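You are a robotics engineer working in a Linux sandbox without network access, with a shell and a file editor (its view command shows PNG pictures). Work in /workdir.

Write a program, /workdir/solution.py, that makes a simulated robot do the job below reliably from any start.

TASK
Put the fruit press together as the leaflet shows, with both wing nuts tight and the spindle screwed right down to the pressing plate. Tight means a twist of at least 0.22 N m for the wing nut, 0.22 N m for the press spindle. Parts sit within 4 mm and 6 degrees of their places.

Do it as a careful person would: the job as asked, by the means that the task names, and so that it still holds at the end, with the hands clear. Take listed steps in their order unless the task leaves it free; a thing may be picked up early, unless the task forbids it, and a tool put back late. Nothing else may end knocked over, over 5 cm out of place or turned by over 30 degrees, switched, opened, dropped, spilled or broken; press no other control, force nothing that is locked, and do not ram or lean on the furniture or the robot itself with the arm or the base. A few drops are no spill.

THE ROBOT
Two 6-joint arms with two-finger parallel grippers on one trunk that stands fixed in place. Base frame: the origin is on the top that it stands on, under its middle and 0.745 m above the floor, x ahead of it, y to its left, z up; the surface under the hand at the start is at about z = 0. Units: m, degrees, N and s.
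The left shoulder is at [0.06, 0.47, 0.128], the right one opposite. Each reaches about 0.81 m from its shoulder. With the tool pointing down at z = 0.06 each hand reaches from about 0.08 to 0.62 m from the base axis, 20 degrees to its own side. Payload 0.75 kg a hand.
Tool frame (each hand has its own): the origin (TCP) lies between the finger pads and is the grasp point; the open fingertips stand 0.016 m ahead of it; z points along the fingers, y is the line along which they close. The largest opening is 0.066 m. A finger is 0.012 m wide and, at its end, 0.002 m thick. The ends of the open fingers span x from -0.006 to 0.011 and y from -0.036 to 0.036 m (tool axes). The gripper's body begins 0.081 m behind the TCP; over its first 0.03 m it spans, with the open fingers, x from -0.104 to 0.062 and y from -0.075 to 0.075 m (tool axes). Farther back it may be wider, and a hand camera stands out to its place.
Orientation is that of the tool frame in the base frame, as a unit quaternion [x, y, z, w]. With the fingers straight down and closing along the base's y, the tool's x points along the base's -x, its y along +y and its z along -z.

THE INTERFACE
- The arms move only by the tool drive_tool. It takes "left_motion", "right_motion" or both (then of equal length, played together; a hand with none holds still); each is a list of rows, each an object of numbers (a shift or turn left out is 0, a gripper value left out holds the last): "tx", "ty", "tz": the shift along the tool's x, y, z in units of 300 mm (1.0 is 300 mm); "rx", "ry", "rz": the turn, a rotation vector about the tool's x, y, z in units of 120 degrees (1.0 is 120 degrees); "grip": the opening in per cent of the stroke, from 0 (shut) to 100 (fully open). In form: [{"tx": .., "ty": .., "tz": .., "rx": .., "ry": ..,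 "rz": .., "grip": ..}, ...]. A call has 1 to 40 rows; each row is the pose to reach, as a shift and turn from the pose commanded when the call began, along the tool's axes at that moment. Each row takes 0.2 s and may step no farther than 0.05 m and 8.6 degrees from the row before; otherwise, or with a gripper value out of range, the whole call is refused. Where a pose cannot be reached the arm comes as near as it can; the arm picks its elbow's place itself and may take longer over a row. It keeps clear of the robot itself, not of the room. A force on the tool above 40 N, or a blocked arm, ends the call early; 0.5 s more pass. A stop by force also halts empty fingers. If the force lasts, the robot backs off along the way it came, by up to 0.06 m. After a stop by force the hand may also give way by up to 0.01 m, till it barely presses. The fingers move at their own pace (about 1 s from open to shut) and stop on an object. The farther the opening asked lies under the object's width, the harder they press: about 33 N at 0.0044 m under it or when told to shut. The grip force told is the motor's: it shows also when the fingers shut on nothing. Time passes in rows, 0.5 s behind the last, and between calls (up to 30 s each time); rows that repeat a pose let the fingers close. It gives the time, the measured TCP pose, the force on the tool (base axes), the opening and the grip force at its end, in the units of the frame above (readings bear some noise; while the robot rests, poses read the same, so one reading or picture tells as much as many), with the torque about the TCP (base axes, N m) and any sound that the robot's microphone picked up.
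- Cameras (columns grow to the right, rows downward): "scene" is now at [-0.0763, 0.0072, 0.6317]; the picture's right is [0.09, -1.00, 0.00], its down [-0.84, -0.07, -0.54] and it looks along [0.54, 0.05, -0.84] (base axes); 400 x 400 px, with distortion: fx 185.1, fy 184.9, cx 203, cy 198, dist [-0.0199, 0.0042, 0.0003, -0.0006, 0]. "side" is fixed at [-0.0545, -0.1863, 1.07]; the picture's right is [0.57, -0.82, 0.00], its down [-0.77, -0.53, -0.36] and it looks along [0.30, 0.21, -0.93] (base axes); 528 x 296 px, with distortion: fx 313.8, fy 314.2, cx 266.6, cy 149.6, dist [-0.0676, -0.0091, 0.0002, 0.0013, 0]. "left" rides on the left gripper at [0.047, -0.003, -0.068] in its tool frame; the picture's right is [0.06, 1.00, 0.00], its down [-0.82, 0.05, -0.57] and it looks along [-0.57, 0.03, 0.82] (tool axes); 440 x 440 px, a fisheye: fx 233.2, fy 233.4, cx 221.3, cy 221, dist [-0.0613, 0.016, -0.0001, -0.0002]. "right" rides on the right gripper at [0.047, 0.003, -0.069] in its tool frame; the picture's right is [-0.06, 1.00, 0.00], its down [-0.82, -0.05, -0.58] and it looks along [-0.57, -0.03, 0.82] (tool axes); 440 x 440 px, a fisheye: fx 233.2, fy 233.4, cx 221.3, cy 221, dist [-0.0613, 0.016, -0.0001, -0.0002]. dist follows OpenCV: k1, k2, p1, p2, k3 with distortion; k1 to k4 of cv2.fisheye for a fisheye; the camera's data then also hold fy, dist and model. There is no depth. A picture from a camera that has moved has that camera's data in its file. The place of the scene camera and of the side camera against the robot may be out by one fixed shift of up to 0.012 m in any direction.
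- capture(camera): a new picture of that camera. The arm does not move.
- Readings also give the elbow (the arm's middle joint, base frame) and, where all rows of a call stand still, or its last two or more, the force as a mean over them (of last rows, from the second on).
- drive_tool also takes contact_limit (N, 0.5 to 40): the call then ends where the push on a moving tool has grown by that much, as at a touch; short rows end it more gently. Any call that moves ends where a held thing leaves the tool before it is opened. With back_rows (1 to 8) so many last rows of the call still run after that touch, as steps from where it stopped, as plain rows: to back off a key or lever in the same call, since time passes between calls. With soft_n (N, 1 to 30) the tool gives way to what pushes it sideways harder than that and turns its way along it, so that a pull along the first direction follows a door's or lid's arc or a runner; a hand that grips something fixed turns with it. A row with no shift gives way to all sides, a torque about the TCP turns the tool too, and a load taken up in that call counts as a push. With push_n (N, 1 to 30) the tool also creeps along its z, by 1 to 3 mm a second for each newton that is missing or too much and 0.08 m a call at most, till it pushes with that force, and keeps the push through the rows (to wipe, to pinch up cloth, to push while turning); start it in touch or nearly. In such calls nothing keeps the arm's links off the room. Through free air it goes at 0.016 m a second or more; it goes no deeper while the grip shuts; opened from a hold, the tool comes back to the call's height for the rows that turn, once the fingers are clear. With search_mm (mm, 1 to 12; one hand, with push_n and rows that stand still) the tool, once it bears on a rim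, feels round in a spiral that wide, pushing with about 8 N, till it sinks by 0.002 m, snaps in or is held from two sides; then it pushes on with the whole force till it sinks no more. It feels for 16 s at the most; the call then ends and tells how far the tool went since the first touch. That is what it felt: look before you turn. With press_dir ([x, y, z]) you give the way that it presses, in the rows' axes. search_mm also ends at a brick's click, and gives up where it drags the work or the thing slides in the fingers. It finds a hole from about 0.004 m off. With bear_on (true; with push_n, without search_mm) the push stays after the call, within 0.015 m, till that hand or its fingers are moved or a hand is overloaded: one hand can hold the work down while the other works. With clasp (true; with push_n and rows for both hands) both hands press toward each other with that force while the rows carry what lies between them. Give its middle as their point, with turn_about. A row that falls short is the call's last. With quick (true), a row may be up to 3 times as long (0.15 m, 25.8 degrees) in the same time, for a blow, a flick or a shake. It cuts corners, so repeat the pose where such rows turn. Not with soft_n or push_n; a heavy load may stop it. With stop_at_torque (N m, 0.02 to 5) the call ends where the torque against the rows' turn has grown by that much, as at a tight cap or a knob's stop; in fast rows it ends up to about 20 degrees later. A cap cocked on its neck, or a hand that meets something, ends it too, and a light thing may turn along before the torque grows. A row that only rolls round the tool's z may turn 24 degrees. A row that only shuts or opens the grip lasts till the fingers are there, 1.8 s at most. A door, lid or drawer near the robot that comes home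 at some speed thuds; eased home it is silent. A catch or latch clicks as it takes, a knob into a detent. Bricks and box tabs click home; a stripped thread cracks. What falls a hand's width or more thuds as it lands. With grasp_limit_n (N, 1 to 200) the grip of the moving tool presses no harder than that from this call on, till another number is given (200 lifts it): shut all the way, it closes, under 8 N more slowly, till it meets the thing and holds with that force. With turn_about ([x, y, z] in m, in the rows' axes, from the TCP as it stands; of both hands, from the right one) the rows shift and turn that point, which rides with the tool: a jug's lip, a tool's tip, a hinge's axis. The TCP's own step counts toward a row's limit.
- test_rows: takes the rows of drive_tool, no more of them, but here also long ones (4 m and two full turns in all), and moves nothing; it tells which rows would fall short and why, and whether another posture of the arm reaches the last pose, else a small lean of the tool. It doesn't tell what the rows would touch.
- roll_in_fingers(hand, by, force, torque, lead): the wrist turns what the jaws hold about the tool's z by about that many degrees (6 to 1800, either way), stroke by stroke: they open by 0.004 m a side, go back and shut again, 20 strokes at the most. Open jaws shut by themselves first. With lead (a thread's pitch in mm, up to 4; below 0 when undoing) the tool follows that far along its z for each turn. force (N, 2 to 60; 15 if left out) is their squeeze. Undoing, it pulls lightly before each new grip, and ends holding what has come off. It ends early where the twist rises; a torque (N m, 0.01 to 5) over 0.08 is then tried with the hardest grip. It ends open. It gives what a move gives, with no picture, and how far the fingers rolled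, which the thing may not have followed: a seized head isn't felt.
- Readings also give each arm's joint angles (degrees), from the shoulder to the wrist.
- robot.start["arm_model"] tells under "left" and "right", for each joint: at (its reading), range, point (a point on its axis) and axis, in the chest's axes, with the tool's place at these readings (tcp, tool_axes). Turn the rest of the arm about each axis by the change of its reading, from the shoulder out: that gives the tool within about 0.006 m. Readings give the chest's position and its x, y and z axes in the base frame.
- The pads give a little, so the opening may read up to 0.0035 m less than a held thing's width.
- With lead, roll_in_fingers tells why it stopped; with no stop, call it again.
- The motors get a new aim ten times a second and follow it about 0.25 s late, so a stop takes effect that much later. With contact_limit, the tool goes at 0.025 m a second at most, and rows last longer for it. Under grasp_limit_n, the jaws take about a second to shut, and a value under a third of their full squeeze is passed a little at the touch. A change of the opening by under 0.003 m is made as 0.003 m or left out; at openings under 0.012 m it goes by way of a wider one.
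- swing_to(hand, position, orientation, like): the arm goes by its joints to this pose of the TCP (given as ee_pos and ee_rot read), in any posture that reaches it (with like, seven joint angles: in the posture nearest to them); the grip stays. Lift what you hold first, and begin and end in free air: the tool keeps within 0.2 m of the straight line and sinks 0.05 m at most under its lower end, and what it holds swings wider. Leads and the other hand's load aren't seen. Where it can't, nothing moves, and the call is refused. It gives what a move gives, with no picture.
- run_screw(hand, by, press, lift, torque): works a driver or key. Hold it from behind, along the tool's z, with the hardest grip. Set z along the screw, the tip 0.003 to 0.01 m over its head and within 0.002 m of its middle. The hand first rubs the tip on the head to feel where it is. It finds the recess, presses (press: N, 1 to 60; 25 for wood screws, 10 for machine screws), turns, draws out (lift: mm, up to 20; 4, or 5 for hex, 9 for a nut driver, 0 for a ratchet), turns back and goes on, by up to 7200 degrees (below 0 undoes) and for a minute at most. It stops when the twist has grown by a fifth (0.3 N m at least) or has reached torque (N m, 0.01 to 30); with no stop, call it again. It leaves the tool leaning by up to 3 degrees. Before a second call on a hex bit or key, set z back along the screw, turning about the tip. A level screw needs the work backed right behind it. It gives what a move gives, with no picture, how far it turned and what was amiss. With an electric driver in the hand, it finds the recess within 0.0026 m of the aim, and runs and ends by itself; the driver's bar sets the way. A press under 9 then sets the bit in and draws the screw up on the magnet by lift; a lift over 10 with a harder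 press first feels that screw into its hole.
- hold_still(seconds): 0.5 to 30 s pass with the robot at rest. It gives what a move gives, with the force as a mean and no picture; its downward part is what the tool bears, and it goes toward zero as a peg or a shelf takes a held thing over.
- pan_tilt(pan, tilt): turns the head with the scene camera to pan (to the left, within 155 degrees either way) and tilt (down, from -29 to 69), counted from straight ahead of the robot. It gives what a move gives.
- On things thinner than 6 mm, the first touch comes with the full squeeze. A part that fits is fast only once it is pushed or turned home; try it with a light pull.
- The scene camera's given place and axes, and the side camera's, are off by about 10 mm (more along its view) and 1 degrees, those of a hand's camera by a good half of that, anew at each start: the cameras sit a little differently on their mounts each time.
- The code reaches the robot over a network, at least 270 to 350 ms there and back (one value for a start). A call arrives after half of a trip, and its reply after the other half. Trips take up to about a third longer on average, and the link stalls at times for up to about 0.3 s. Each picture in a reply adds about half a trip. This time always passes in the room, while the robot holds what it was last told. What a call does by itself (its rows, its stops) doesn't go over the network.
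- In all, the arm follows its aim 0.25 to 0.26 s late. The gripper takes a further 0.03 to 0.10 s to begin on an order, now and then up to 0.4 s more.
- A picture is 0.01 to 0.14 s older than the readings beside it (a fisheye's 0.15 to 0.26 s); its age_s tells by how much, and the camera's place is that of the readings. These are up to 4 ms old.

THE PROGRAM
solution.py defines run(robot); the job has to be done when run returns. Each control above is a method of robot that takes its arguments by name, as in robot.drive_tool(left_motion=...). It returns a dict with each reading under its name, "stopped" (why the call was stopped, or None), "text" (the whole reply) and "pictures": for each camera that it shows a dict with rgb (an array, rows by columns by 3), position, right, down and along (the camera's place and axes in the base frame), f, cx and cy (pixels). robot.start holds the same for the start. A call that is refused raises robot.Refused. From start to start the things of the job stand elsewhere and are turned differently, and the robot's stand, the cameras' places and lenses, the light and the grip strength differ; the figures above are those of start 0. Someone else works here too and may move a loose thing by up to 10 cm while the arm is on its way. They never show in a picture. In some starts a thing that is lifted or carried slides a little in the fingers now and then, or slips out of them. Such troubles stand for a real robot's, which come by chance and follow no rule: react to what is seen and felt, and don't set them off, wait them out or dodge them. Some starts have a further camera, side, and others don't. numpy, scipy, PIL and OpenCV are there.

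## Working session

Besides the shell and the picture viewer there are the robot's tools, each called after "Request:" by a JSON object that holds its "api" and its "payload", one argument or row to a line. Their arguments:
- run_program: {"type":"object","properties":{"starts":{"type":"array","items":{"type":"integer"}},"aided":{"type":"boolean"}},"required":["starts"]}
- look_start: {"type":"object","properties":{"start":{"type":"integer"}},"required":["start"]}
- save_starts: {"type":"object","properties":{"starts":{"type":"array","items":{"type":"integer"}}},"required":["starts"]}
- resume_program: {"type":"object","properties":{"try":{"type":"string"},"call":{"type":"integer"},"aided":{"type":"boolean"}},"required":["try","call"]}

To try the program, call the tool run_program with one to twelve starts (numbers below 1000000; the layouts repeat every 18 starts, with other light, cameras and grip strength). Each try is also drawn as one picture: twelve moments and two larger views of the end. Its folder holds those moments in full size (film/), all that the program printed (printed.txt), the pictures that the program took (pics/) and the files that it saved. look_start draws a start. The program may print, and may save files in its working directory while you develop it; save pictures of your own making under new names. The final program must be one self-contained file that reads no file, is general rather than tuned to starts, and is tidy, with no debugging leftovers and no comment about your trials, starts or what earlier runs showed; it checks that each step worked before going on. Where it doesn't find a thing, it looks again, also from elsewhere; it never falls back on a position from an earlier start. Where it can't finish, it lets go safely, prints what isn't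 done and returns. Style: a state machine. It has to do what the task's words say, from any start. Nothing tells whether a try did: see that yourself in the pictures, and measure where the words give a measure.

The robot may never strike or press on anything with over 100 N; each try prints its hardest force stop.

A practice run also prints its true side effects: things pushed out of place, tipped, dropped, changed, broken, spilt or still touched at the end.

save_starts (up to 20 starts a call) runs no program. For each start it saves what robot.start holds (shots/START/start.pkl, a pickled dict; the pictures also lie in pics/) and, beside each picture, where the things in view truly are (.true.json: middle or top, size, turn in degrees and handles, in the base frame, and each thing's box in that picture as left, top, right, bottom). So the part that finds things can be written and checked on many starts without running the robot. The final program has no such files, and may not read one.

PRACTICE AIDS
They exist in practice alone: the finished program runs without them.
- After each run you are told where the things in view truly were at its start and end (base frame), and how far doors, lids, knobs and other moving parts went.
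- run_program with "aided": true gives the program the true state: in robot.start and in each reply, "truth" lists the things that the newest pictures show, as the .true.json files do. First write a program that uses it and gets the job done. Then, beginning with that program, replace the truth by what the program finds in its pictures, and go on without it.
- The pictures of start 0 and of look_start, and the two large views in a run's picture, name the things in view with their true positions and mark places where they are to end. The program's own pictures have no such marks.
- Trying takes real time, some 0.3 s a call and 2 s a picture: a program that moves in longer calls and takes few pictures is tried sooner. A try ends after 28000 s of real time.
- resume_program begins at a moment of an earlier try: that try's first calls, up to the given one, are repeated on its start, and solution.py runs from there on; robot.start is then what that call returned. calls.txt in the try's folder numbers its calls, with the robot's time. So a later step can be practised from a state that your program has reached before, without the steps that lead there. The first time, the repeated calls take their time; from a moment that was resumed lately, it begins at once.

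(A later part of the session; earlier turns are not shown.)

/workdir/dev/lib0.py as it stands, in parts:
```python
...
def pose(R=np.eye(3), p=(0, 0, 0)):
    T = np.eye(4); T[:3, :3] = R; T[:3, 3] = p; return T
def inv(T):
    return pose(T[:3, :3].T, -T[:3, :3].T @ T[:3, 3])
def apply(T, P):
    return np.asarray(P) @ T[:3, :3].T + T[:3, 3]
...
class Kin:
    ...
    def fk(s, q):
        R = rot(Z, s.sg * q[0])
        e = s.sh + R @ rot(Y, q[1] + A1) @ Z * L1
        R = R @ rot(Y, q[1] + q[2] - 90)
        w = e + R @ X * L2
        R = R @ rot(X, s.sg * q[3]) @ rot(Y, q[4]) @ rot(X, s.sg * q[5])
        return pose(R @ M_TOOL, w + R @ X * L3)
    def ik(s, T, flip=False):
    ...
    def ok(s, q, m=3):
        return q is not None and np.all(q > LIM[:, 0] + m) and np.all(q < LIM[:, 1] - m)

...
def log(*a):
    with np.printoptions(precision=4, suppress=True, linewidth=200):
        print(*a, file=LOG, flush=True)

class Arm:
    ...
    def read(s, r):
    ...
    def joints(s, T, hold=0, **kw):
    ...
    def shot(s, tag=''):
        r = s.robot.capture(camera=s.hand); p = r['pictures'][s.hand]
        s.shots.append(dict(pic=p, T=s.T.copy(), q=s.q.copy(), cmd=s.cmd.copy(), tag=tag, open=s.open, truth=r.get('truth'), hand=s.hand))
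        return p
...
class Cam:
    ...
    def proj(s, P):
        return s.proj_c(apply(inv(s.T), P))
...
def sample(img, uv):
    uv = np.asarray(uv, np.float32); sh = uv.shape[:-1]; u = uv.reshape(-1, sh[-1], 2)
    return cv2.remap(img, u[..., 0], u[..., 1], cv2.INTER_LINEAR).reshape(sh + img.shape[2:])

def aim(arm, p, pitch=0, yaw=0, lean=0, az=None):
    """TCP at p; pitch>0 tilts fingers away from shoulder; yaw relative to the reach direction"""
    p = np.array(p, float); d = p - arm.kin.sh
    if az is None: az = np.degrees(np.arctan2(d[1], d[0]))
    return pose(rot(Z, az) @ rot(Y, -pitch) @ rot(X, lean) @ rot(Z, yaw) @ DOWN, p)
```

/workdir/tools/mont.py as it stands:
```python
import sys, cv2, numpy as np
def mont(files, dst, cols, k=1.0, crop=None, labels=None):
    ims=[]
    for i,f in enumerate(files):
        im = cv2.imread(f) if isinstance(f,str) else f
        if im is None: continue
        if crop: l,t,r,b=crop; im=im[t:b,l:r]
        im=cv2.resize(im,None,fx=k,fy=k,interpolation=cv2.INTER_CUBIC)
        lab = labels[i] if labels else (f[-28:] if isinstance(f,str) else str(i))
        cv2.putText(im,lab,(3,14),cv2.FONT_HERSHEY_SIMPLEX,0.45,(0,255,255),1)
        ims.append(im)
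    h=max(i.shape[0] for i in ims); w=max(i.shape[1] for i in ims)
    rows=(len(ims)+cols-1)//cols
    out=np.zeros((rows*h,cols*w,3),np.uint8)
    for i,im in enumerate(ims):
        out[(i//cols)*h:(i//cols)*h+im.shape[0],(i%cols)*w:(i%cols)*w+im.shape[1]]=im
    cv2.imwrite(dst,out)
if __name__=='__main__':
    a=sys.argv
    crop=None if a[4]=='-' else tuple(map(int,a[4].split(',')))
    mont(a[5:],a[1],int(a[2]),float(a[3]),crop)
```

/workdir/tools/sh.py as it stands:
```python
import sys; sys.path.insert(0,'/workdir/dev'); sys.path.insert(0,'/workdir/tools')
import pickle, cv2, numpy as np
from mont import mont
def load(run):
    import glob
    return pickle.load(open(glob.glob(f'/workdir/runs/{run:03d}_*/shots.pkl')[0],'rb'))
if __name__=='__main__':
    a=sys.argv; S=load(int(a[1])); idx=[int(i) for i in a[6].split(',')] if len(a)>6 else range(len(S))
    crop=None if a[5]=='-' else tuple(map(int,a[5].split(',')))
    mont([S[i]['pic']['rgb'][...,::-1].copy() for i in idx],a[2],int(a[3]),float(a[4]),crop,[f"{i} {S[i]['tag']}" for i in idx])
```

```bash
cd /workdir && cat dev/e1.py dev/e2.py; python3 tools/sh.py 4 v/a.png 3 1.2 0,0,440,330 2,24,26,6,9,12,15,18,20; ls runs runs/004_start0
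```

```text
def aim(arm, p, pitch=0, yaw=0, lean=0):
    """TCP at p; pitch>0 tilts fingers away from shoulder; yaw relative to the reach direction"""
    p = np.array(p, float); d = p - arm.kin.sh; az = np.degrees(np.arctan2(d[1], d[0]))
    return pose(rot(Z, az) @ rot(Y, -pitch) @ rot(X, lean) @ rot(Z, yaw) @ DOWN, p)
def run(robot):
    L, R = Arm(robot, 'left'), Arm(robot, 'right')
    def go(a, T, tag):
        r = a.joints(T, hold=3)
        if r is not None:
            a.state(tag); a.shot(tag)
    go(L, aim(L, (0.42, 0.2, 0.28), 20), 'a')
    for p in [(0.60, 0.1, 0.20), (0.6, 0.0, 0.20), (0.58, 0.1, 0.12), (0.58, 0.0, 0.12)]:
        go(L, pose(rot(Z, -25) @ rot(Y, -35) @ DOWN, p), 'leaf')
    go(L, aim(L, (0.45, 0.1, 0.26), 30), 'b')
    for p, pi, yaw in [((0.33, 0.06, 0.22), 0, 0), ((0.32, 0.065, 0.22), 0, 57), ((0.32, 0.065, 0.13), 0, 57), ((0.33, 0.065, 0.08), 0, 57), ((0.32, 0.065, 0.2), 0, 57), ((0.31, 0.17, 0.22), 0, 0), ((0.31, 0.17, 0.22), 0, 100), ((0.31, 0.17, 0.22), 0, -70), ((0.33, 0.22, 0.2), 20, 0), ((0.33, 0.22, 0.11), 20, 0)]:
        go(L, aim(L, p, pi, yaw), 'base')
    for p, pi, yaw in [((0.46, 0.26, 0.18), 0, 0), ((0.46, 0.26, 0.07), 0, 0), ((0.41, 0.26, 0.05), 30, 0), ((0.41, 0.30, 0.2), 0, 0), ((0.41, 0.41, 0.17), 0, 0), ((0.41, 0.33, 0.15), 0, 90), ((0.3, 0.33, 0.17), 0, 0), ((0.21, 0.33, 0.15), 0, 0), ((0.35, 0.4, 0.25), 0, 0)]:
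        go(L, aim(L, p, pi, yaw), 'left')
    go(R, aim(R, (0.4, -0.35, 0.22)), 'r')
    for p in [(0.6, -0.17, 0.20), (0.6, -0.07, 0.20), (0.58, -0.07, 0.13), (0.58, -0.17, 0.13), (0.52, -0.17, 0.2)]:
        go(R, pose(rot(Z, 20) @ rot(Y, -35) @ DOWN, p), 'leaf')
    for p, pi, yaw in [((0.45, -0.15, 0.1), 0, 0), ((0.44, -0.15, 0.04), 0, 0), ((0.44, -0.15, 0.04), 0, 90), ((0.44, -0.15, 0.04), 0, -60), ((0.44, -0.15, 0.1), 0, 0),
                       ((0.46, -0.25, 0.1), 0, 0), ((0.46, -0.25, 0.07), 0, 0), ((0.46, -0.25, 0.07), 0, -100), ((0.46, -0.25, 0.07), 0, 100), ((0.42, -0.3, 0.09), 0, 0), ((0.37, -0.22, 0.08), 0, -40), ((0.37, -0.22, 0.2), 0, -40), ((0.25, -0.24, 0.15), 0, -50), ((0.33, -0.08, 0.23), 0, 0), ((0.33, 0.04, 0.22), 25, 0), ((0.35, -0.3, 0.25), 0, 0)]:
        go(R, aim(R, p, pi, yaw), 'right')
    pickle.dump(L.shots + R.shots, open('shots.pkl', 'wb'))
def run(robot):
    L, R = Arm(robot, 'left'), Arm(robot, 'right')
    def go(a, T, tag=None):
        r = a.joints(T, hold=3)
        if r is not None and tag:
            a.shot(tag)
    # fingers
    go(L, aim(L, (0.35, 0.33, 0.30), 30), 'f66')
    for g in (0.045, 0.03, 0.015, 0.0, 0.066):
        L.rows([L.cmd] * 6, grip=g); L.state('grip'); L.shot('f%d' % (g * 1000))
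    go(R, aim(R, (0.4, -0.33, 0.30), 30), 'f66')
    for g in (0.045, 0.03, 0.015, 0.0, 0.066):
        R.rows([R.cmd] * 6, grip=g); R.shot('f%d' % (g * 1000))
    # look at the left gripper from the right
    go(R, aim(R, (0.35, -0.10, 0.32), 55))
    go(L, aim(L, (0.36, 0.08, 0.27), 10))
    R.shot('grip'); R.shots[-1]['other'] = L.T.copy()
    go(L, aim(L, (0.36, 0.08, 0.27), 10, 60)); R.shot('grip'); R.shots[-1]['other'] = L.T.copy()
    go(L, aim(L, (0.36, 0.08, 0.27), 10, 150)); R.shot('grip'); R.shots[-1]['other'] = L.T.copy()
    go(L, aim(L, (0.35, 0.33, 0.30), 10))
    # base from the side
    go(R, aim(R, (0.30, -0.10, 0.24), 55), 'side')
    go(R, aim(R, (0.29, -0.10, 0.18), 55), 'side')
    go(R, aim(R, (0.42, -0.07, 0.18), 55), 'side')
    go(R, aim(R, (0.42, -0.07, 0.05), 55), 'side')
    go(R, aim(R, (0.50, -0.06, 0.03), 50), 'side')
    go(R, aim(R, (0.42, -0.07, 0.22), 30))
    go(R, aim(R, (0.18, 0.0, 0.25), 30), 'base')
    go(R, aim(R, (0.18, 0.03, 0.15), 30, 60), 'base')
    go(R, aim(R, (0.18, 0.0, 0.25), 30))
    go(R, aim(R, (0.35, -0.3, 0.25), 0))
    go(L, aim(L, (0.38, 0.25, 0.22), 45), 'side')
    go(L, aim(L, (0.40, 0.20, 0.10), 50), 'side')
    go(L, aim(L, (0.40, 0.20, 0.22), 30))
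    go(L, aim(L, (0.35, 0.42, 0.22), 30), 'plate')
    go(L, aim(L, (0.37, 0.42, 0.16), 30), 'plate')
    go(L, aim(L, (0.35, 0.33, 0.25), 0))
    # friction
    rng = np.random.default_rng(0); D = []
    for a, p, pit in ((L, (0.33, 0.12, 0.24), 10), (R, (0.33, -0.02, 0.26), 20), (R, (0.3, -0.3, 0.2), 0)):
        go(a, aim(a, p, pit)); q0 = a.kin.ik(a.cmd); q = q0.copy()
        for i in range(50):
            if i % 10 == 0: sg = rng.choice([-1, 1], 6); q = q0 + sg * 0
            q = q + sg * rng.uniform(0.1, 0.7, 6) * (1 if i % 10 < 5 else -1)
            a.rows([a.kin.fk(q)] * 2); D.append((a.hand, 'm', a.r['clock'], q.copy(), a.q.copy(), a.T.copy(), a.F, a.M))
            if i % 5 == 4:
                for sec in (0.5, 3):
                    a.read(robot.hold_still(seconds=sec)); D.append((a.hand, 'h', a.r['clock'], q.copy(), a.q.copy(), a.T.copy(), a.F, a.M))
        go(a, aim(a, (0.35, 0.33 * -a.kin.sg, 0.25), 0))
    pickle.dump(D, open('fric.pkl', 'wb'))
    pickle.dump(L.shots + R.shots, open('shots.pkl', 'wb'))
runs:
002_start1
003_start0
004_start0
005_start0

runs/004_start0:
calls.txt
film
film.png
log.txt
pics
printed.txt
shots.pkl
solution.py
```

View /workdir/v/a.png

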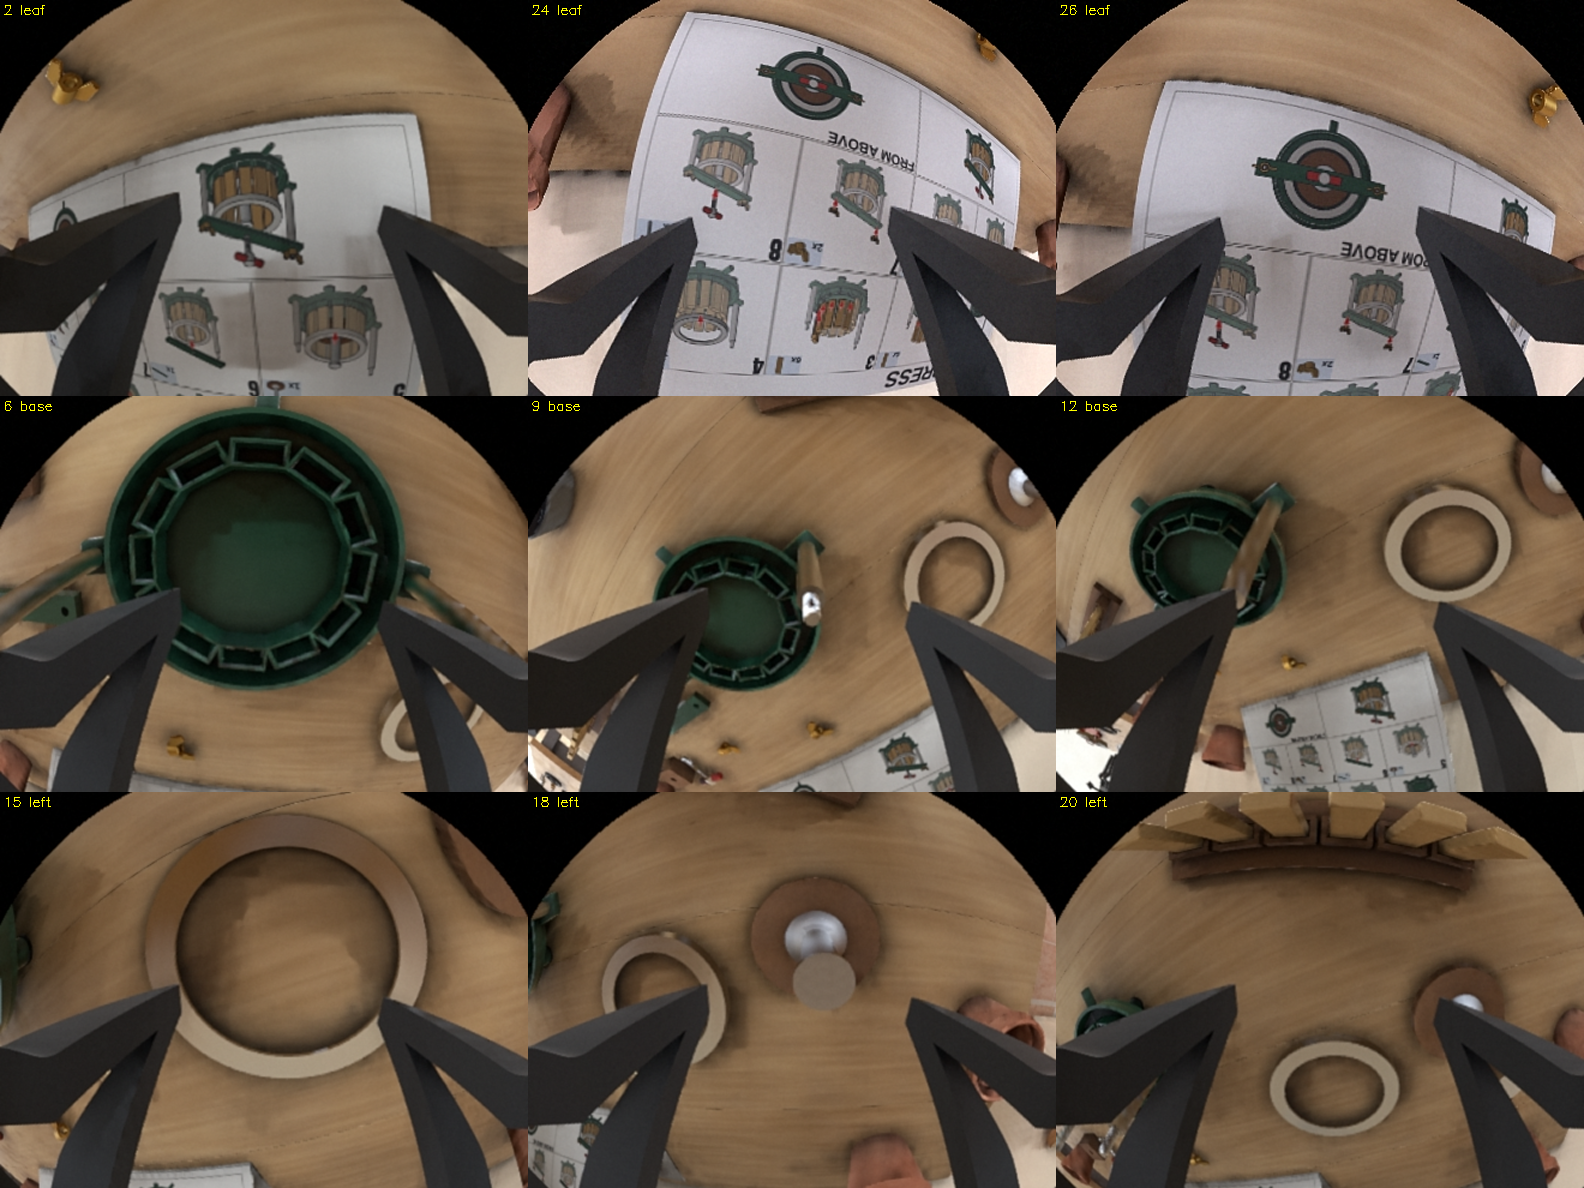

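View /workdir/start0/pics/000_scene.png

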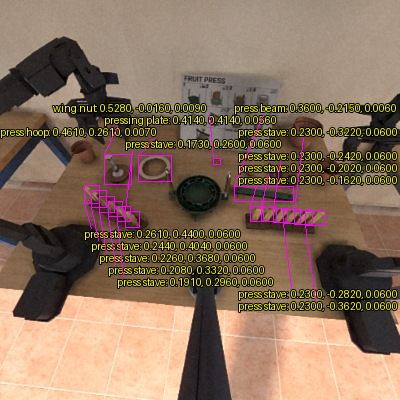

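```bash
cd /workdir && python3 tools/sh.py 4 v/a.png 3 1.6 50,0,390,260 29,30,31,34,35,36,37,38,40; python3 - <<'E'
import pickle,cv2,numpy as np
from tools.sh import load
S=load(4)
for t in S[0]['truth']: print(t)
E
```

```text
{'name': 'press stave', 'centre': [0.261, 0.44, 0.06], 'size': [0.024, 0.011, 0.095], 'yaw': -116.0, 'tilt': 0, 'foot_top_z': [0.012, 0.107]}
{'name': 'press stave', 'centre': [0.244, 0.404, 0.06], 'size': [0.024, 0.011, 0.095], 'yaw': -116.0, 'tilt': 0, 'foot_top_z': [0.012, 0.107]}
{'name': 'press stave', 'centre': [0.226, 0.368, 0.06], 'size': [0.024, 0.011, 0.095], 'yaw': -116.0, 'tilt': 0, 'foot_top_z': [0.012, 0.107]}
{'name': 'press stave', 'centre': [0.208, 0.332, 0.06], 'size': [0.024, 0.011, 0.095], 'yaw': -116.0, 'tilt': 0, 'foot_top_z': [0.012, 0.107]}
{'name': 'press stave', 'centre': [0.191, 0.296, 0.06], 'size': [0.024, 0.011, 0.095], 'yaw': -116.0, 'tilt': 0, 'foot_top_z': [0.012, 0.107]}
{'name': 'press stave', 'centre': [0.173, 0.26, 0.06], 'size': [0.024, 0.011, 0.095], 'yaw': -116.0, 'tilt': 0, 'foot_top_z': [0.012, 0.107]}
{'name': 'press stave', 'centre': [0.23, -0.162, 0.06], 'size': [0.024, 0.011, 0.095], 'yaw': -90.0, 'tilt': 0, 'foot_top_z': [0.012, 0.107]}
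{'name': 'press stave', 'centre': [0.23, -0.202, 0.06], 'size': [0.024, 0.011, 0.095], 'yaw': -90.0, 'tilt': 0, 'foot_top_z': [0.012, 0.107]}
{'name': 'press stave', 'centre': [0.23, -0.242, 0.06], 'size': [0.024, 0.011, 0.095], 'yaw': -90.0, 'tilt': 0, 'foot_top_z': [0.012, 0.107]}
{'name': 'press stave', 'centre': [0.23, -0.282, 0.06], 'size': [0.024, 0.011, 0.095], 'yaw': -90.0, 'tilt': 0, 'foot_top_z': [0.012, 0.107]}
{'name': 'press stave', 'centre': [0.23, -0.322, 0.06], 'size': [0.024, 0.011, 0.095], 'yaw': -90.0, 'tilt': 0, 'foot_top_z': [0.012, 0.107]}
{'name': 'press stave', 'centre': [0.23, -0.362, 0.06], 'size': [0.024, 0.011, 0.095], 'yaw': -90.0, 'tilt': 0, 'foot_top_z': [0.012, 0.107]}
{'name': 'press hoop', 'centre': [0.461, 0.261, 0.007], 'size': [0.144, 0.144, 0.014], 'yaw': -92.0, 'tilt': 0, 'foot_top_z': [0.0, 0.014]}
{'name': 'pressing plate', 'centre': [0.414, 0.414, 0.056], 'size': [0.102, 0.102, 0.112], 'yaw': -102.0, 'tilt': 0, 'foot_top_z': [0.0, 0.113]}
{'name': 'press beam', 'centre': [0.36, -0.215, 0.006], 'size': [0.238, 0.03, 0.012], 'yaw': -95.0, 'tilt': 0, 'foot_top_z': [0.0, 0.012]}
{'name': 'wing nut', 'centre': [0.528, -0.016, 0.009], 'size': [0.042, 0.018, 0.023], 'yaw': -164.0, 'tilt': 90, 'foot_top_z': [0.0, 0.018]}
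```

View /workdir/v/a.png

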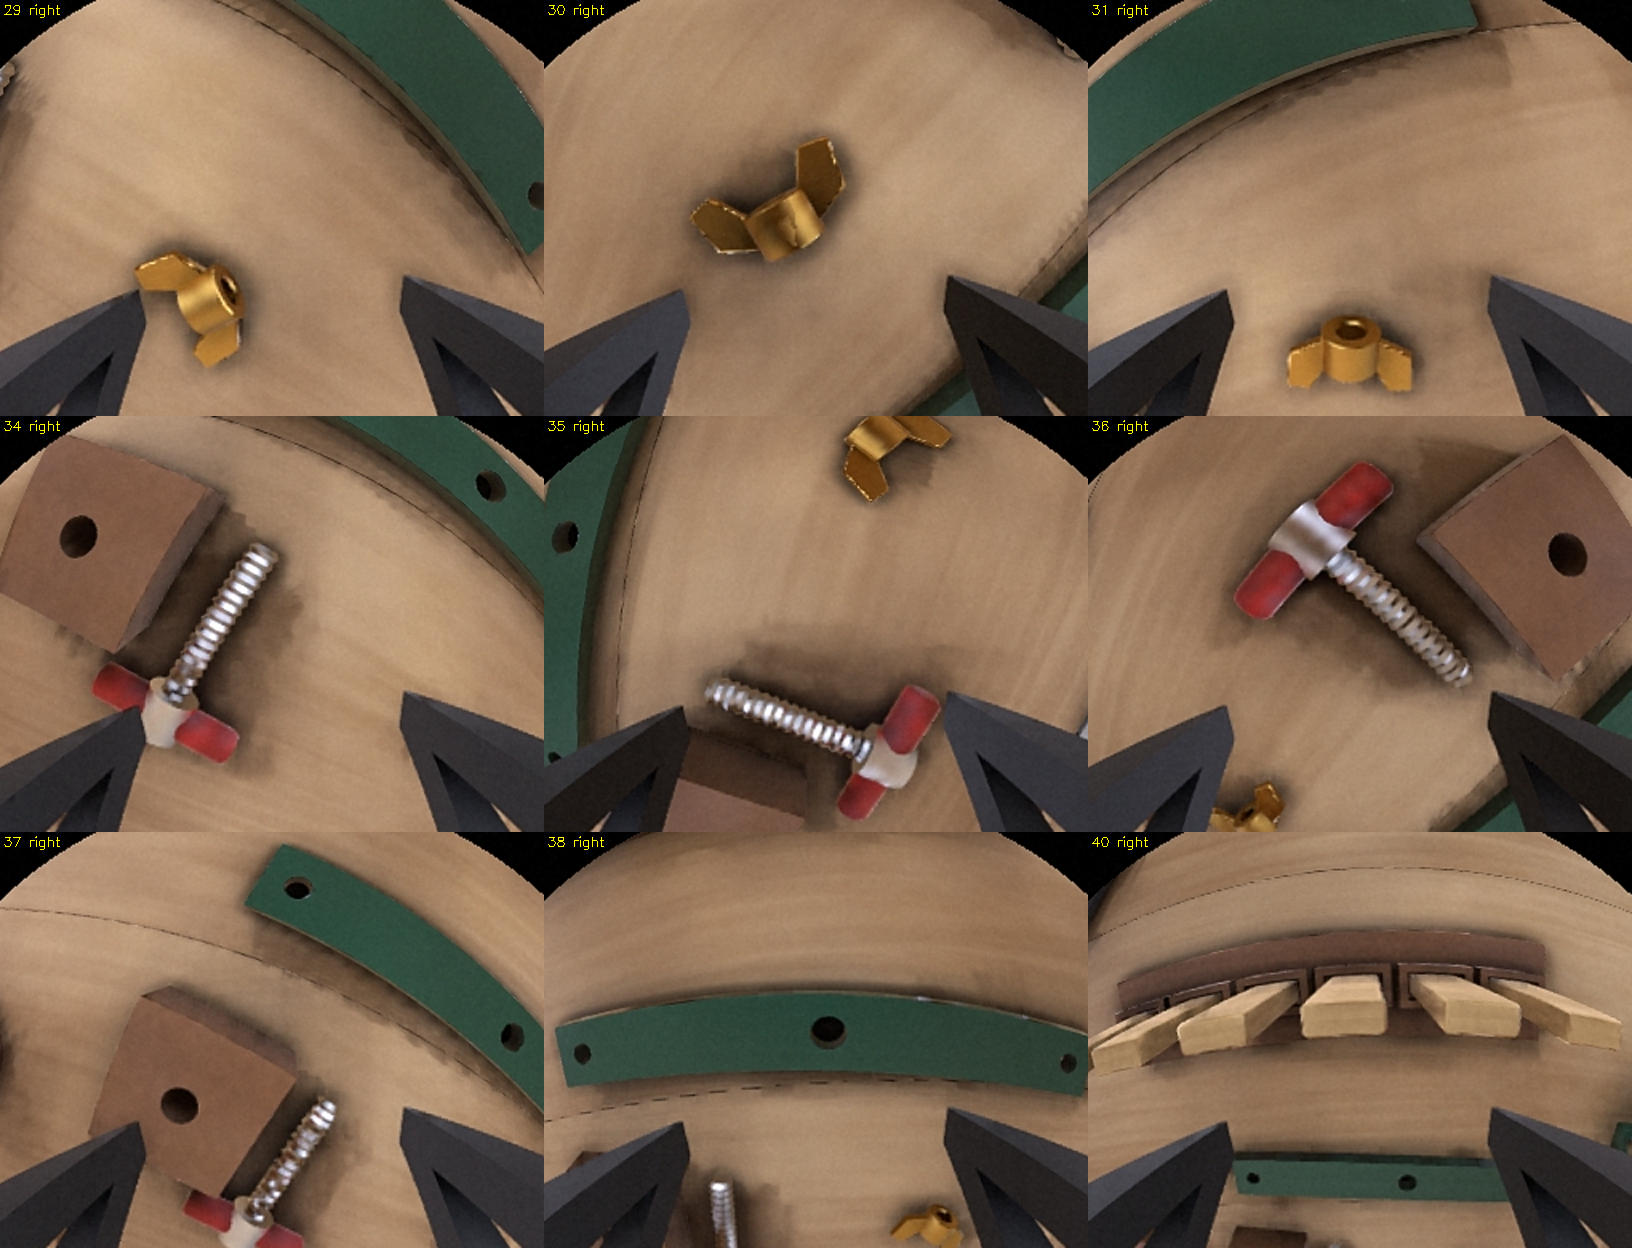

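```bash
cd /workdir && ls shots/1 shots/1/pics && python3 - <<'E'
import pickle,sys
sys.path.insert(0,'tools')
from mont import mont
ims=[pickle.load(open(f'shots/{i}/start.pkl','rb'))['pictures']['scene']['rgb'][...,::-1].copy() for i in range(18)]
mont(ims,'v/a.png',3,1.6,(30,70,370,280))
E
```

```text
shots/1:
pics
start.pkl

shots/1/pics:
000_left.json
000_left.png
000_left.true.json
000_right.json
000_right.png
000_right.true.json
000_scene.json
000_scene.png
000_scene.true.json
000_side.json
000_side.png
000_side.true.json
```

View /workdir/v/a.png

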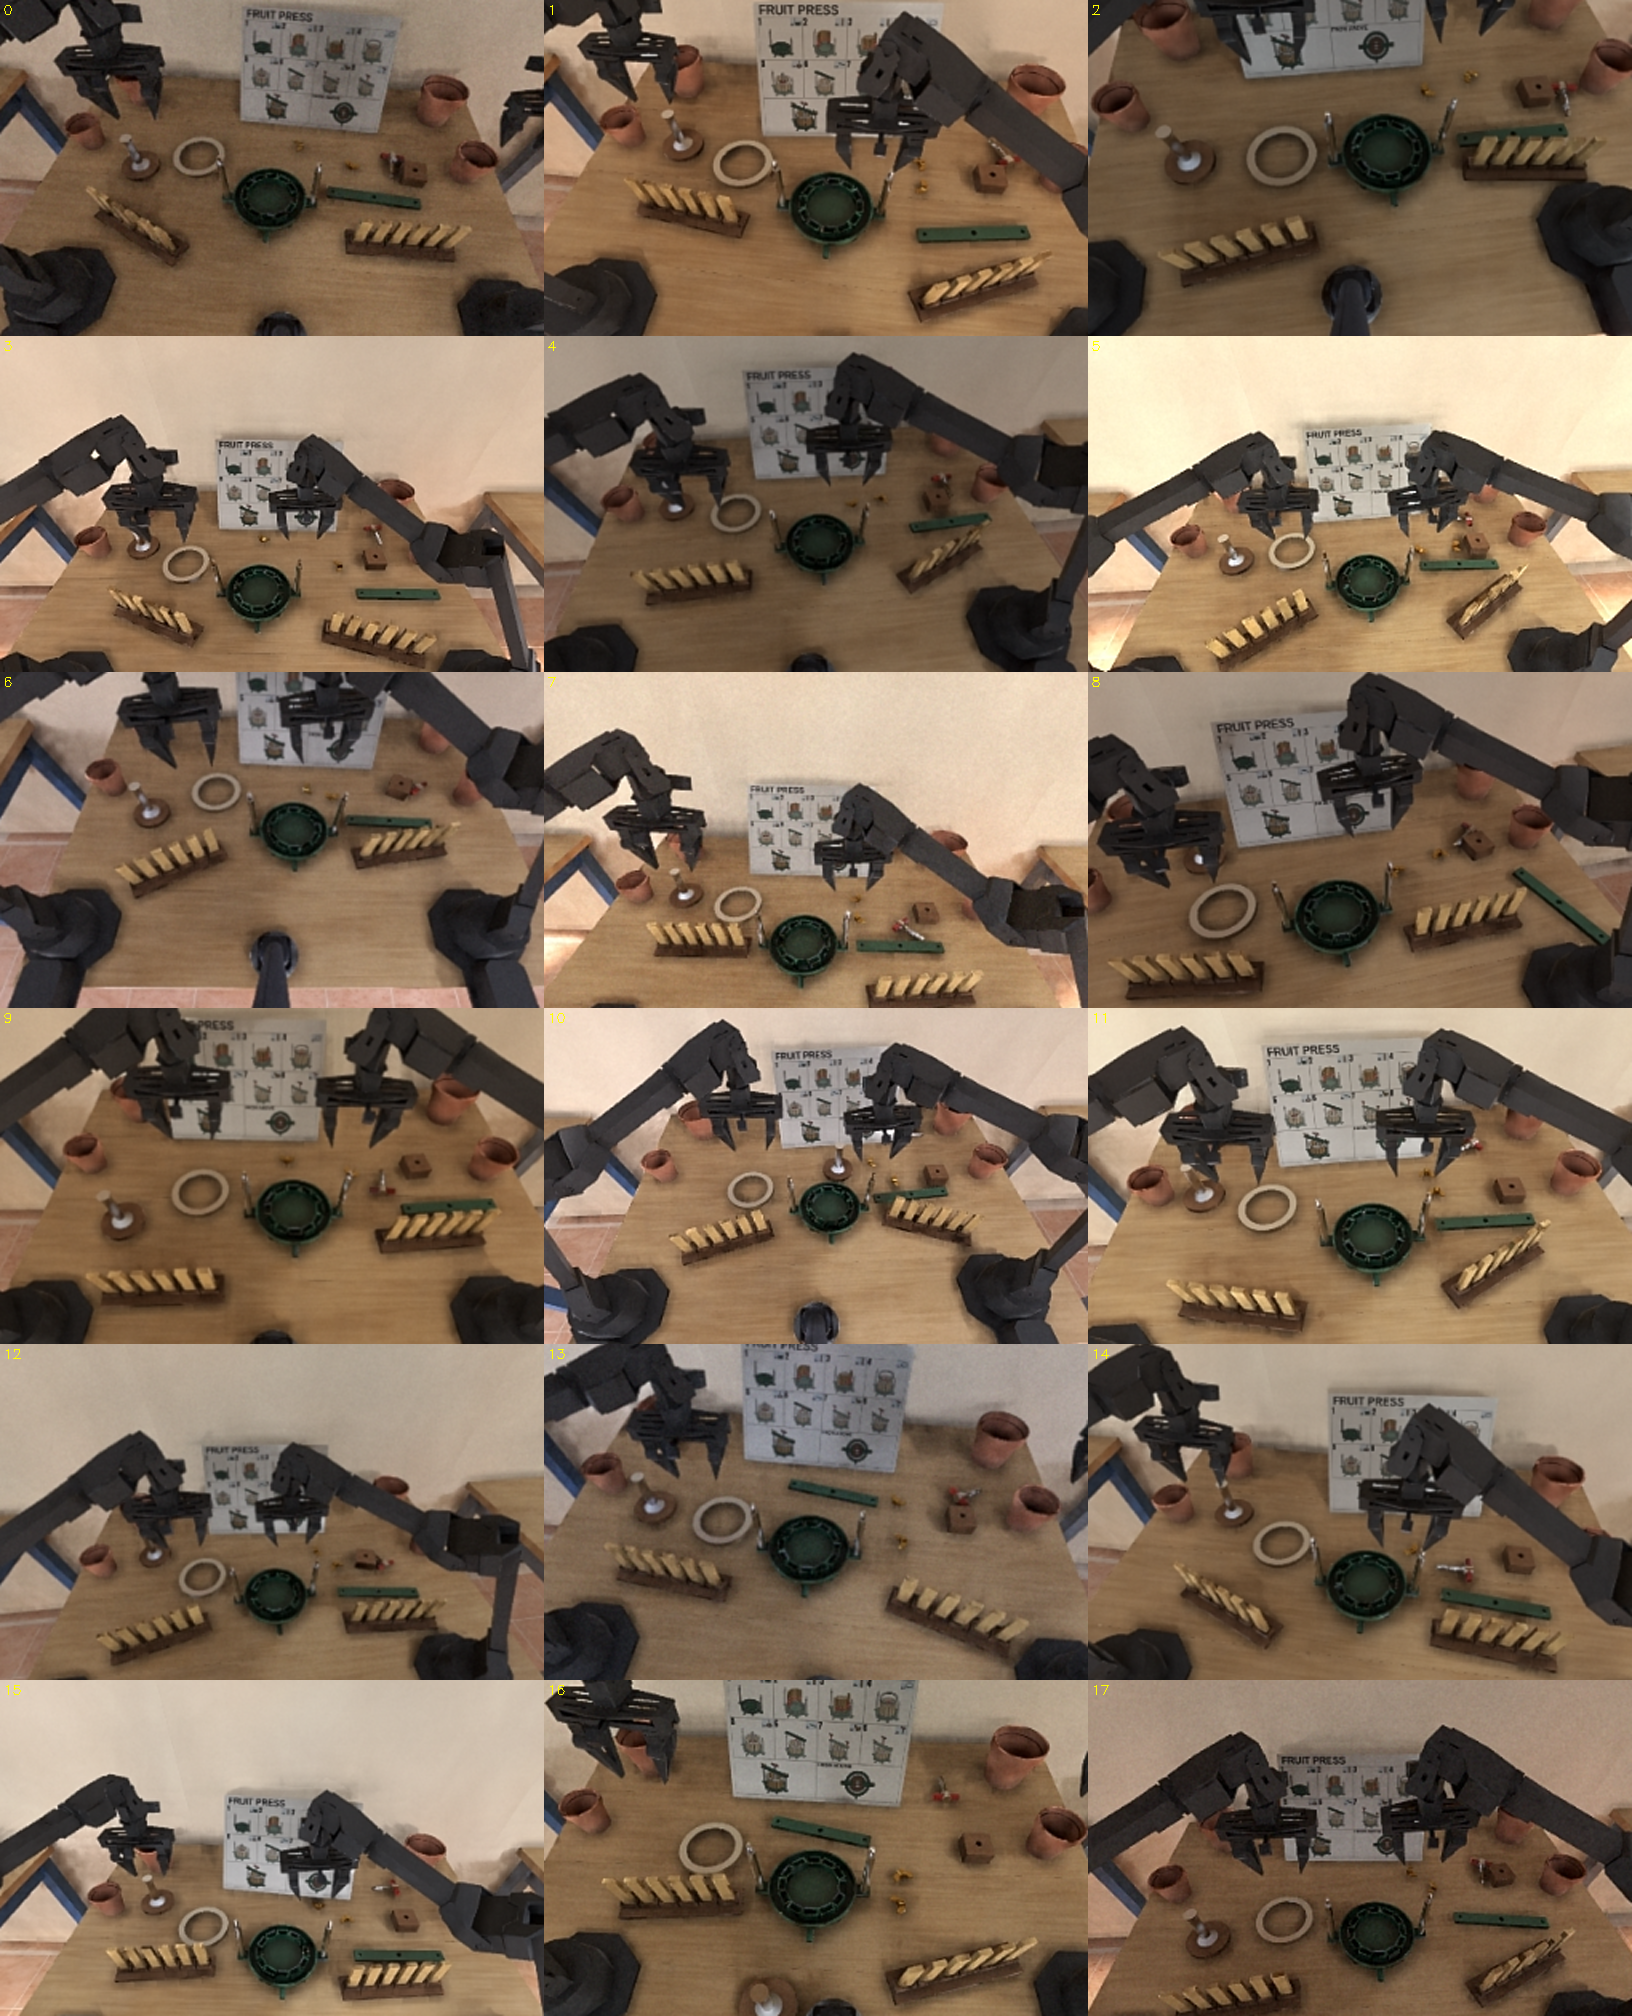

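```bash
cd /workdir && python3 tools/sh.py 5 v/b.png 3 1.25 - 16,17,18,7,22,9
```

```text
(no output)
```

View /workdir/v/b.png

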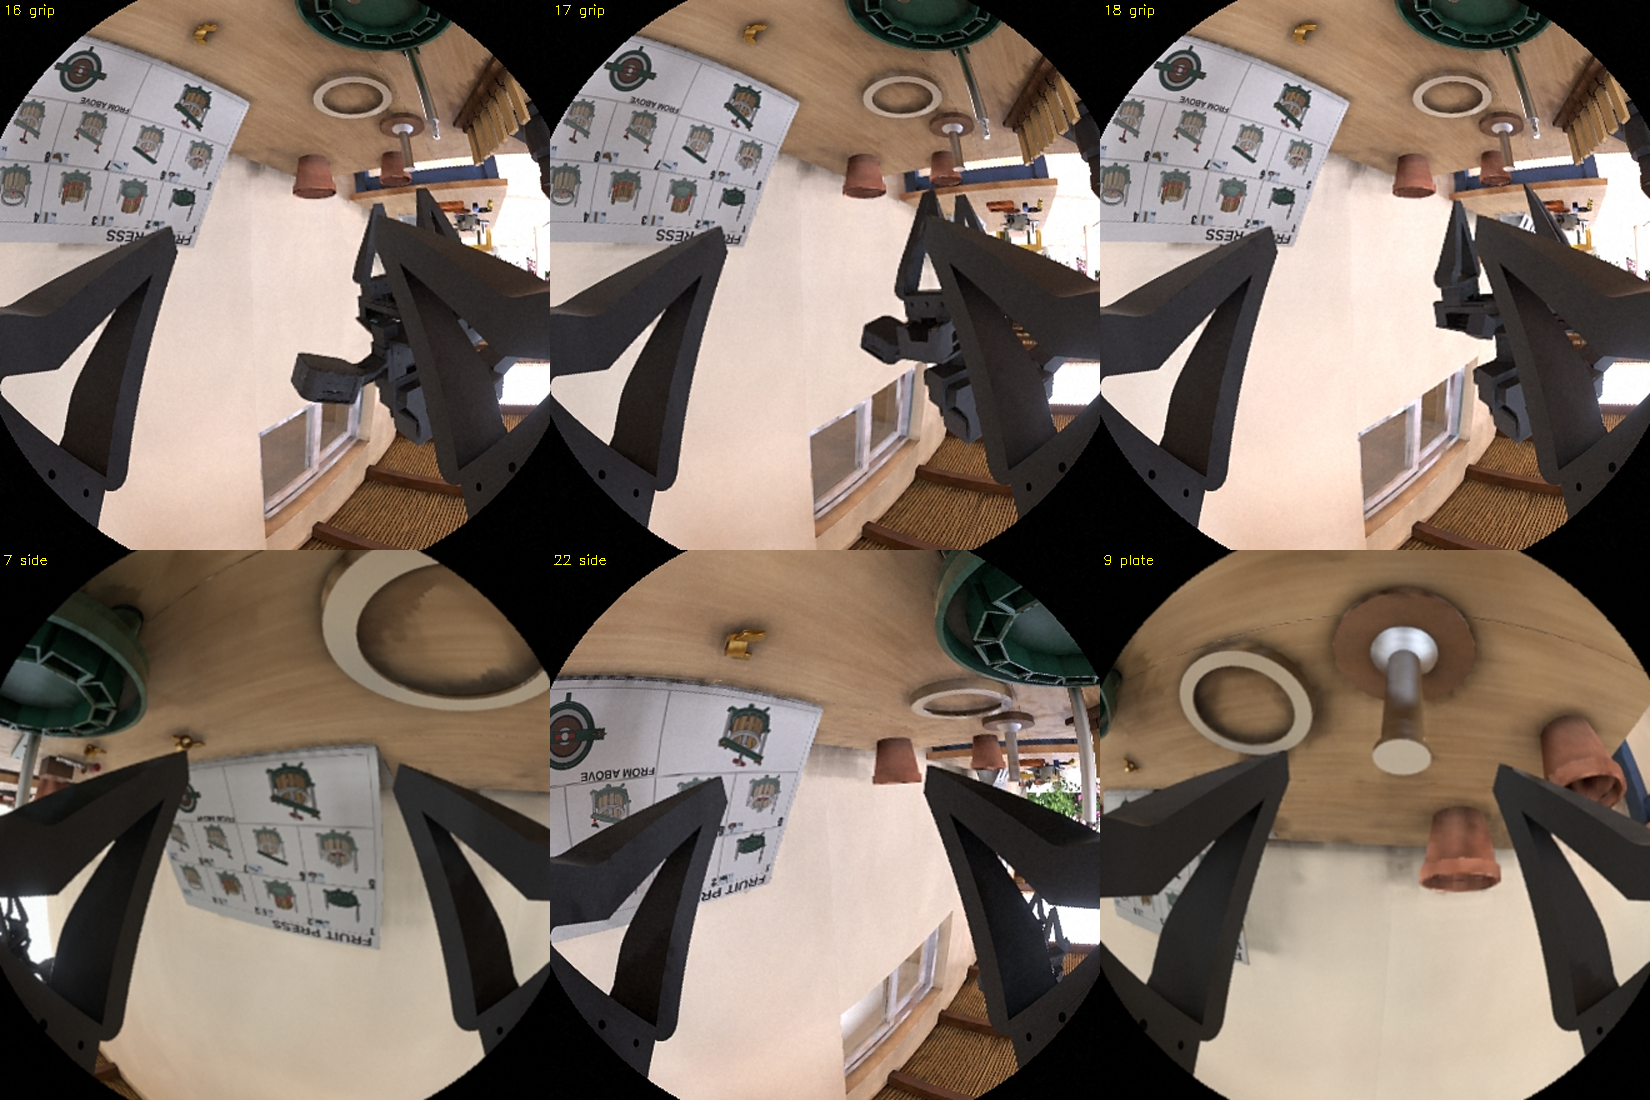

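```bash
cd /workdir
cat > dev/e3.py <<'E'
def find_base(c):
    g = np.arange(0, 0.6, 0.004); h = np.arange(-0.3, 0.3, 0.004)
    P = np.stack(np.meshgrid(g, h, [0.03], indexing='ij'), -1)[:, :, 0]
    I = sample(c.rgb.astype(np.float32), c.proj(P))
    m = ((I[..., 1] > 0.98 * I[..., 0]) & (I.sum(-1) < 0.9 * np.median(I.sum(-1)))).astype(np.float32)
    k = (np.hypot(*np.mgrid[-22:23, -22:23]) < 22).astype(np.float32)
    sc = cv2.filter2D(m, -1, k); i = np.unravel_index(sc.argmax(), sc.shape)
    return P[i] * [1, 1, 0]
def run(robot):
    L, R = Arm(robot, 'left'), Arm(robot, 'right')
    rng = np.random.default_rng(int(abs(robot.start['left_ee_pos'][0]) * 1e4))
    park = lambda a: a.joints(aim(a, (0.27, -0.5 * a.kin.sg, 0.27), 0))
    for a in (L, R):
        a.joints(aim(a, (0.35, -0.33 * a.kin.sg, 0.28), 20), hold=2); a.shot('finger'); park(a)
    robot.pan_tilt(pan=0, tilt=62)
    sc = robot.capture(camera='scene')['pictures']['scene']; B = find_base(Cam(sc)); log(B)
    for a in (L, R):
        M = inv(pose(Rot.from_quat(robot.start[a.hand + '_ee_rot']).as_matrix(), robot.start[a.hand + '_ee_pos'])) @ Cam(robot.start['pictures'][a.hand]).T
        n = 0
        while n < 27:
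            T = aim(a, B + [rng.uniform(-.2, .15), rng.uniform(-.25, .25), rng.uniform(.225, .28)], rng.uniform(-15, 45), rng.uniform(-150, 150), rng.uniform(-20, 20))
            q = a.kin.ik(T)
            if not a.kin.ok(q, 8) or q[2] < 25 or abs(q[4]) < 20 or T[0, 3] > 0.46 or T[0, 3] < 0.17: continue
            if apply(T, [[-.104, 0, -.081], [.062, 0, -.06], [0, .075, -.081], [0, -.075, -.081]])[:, 2].min() < 0.22: continue
            u, v = Cam(robot.start['pictures'][a.hand], T @ M).proj(B + [0, 0, .04])
            if not (120 < u < 320 and 70 < v < 150): continue
            q0 = a.kin.ik(a.cmd)
            if min(a.kin.fk(q0 + s * (q - q0))[2, 3] for s in np.linspace(0, 1, 20)) < 0.215: continue
            a.joints(T, hold=2); a.shot('base'); n += 1
            if n % 9 == 0:
                for k in range(1):
                    sg = np.sign(q - q0)
                    a.joints(a.kin.fk(q - 2.5 * sg), hold=2); a.shot('back')
        a.joints(aim(a, (0.33, -0.3 * a.kin.sg, 0.3), 20)); park(a)
    pickle.dump(L.shots + R.shots, open('shots.pkl', 'wb')); pickle.dump((sc, B), open('scene.pkl', 'wb'))
E
cat dev/lib0.py dev/e3.py > solution.py; python3 - <<'E'
exec(open('/workdir/solution.py').read())
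for i in range(18):
    d=pickle.load(open(f'/workdir/shots/{i}/start.pkl','rb')); B=find_base(Cam(d['pictures']['scene']))
    r=lambda dy,s:np.hypot(B[0]-.06,B[1]+dy-s*.47)
    log(i,B,'centre L %.3f R %.3f  posts L %.3f R %.3f'%(r(0,1),r(0,-1),r(.104,1),r(-.104,-1)))
E
```

```text
0 [0.328 0.064 0.   ] centre L 0.486 R 0.597  posts L 0.404 R 0.507
1 [0.312 0.024 0.   ] centre L 0.512 R 0.555  posts L 0.425 R 0.464
2 [ 0.28  -0.096  0.   ] centre L 0.607 R 0.434  posts L 0.512 R 0.348
3 [0.332 0.052 0.   ] centre L 0.499 R 0.589  posts L 0.415 R 0.499
4 [ 0.336 -0.044  0.   ] centre L 0.583 R 0.508  posts L 0.494 R 0.424
5 [ 0.332 -0.04   0.   ] centre L 0.578 R 0.509  posts L 0.489 R 0.425
6 [ 0.344 -0.052  0.   ] centre L 0.594 R 0.505  posts L 0.505 R 0.423
7 [0.3   0.064 0.   ] centre L 0.472 R 0.585  posts L 0.386 R 0.492
8 [ 0.328 -0.056  0.   ] centre L 0.590 R 0.493  posts L 0.500 R 0.410
9 [ 0.324 -0.052  0.   ] centre L 0.585 R 0.494  posts L 0.494 R 0.410
10 [ 0.344 -0.048  0.   ] centre L 0.591 R 0.509  posts L 0.502 R 0.426
11 [ 0.324 -0.044  0.   ] centre L 0.578 R 0.501  posts L 0.488 R 0.416
12 [ 0.316 -0.044  0.   ] centre L 0.574 R 0.497  posts L 0.483 R 0.411
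13 [0.312 0.056 0.   ] centre L 0.485 R 0.583  posts L 0.400 R 0.492
14 [0.308 0.044 0.   ] centre L 0.493 R 0.571  posts L 0.406 R 0.479
15 [0.308 0.    0.   ] centre L 0.531 R 0.531  posts L 0.442 R 0.442
16 [0.264 0.04  0.   ] centre L 0.476 R 0.549  posts L 0.385 R 0.454
17 [ 0.312 -0.052  0.   ] centre L 0.580 R 0.488  posts L 0.488 R 0.403
```

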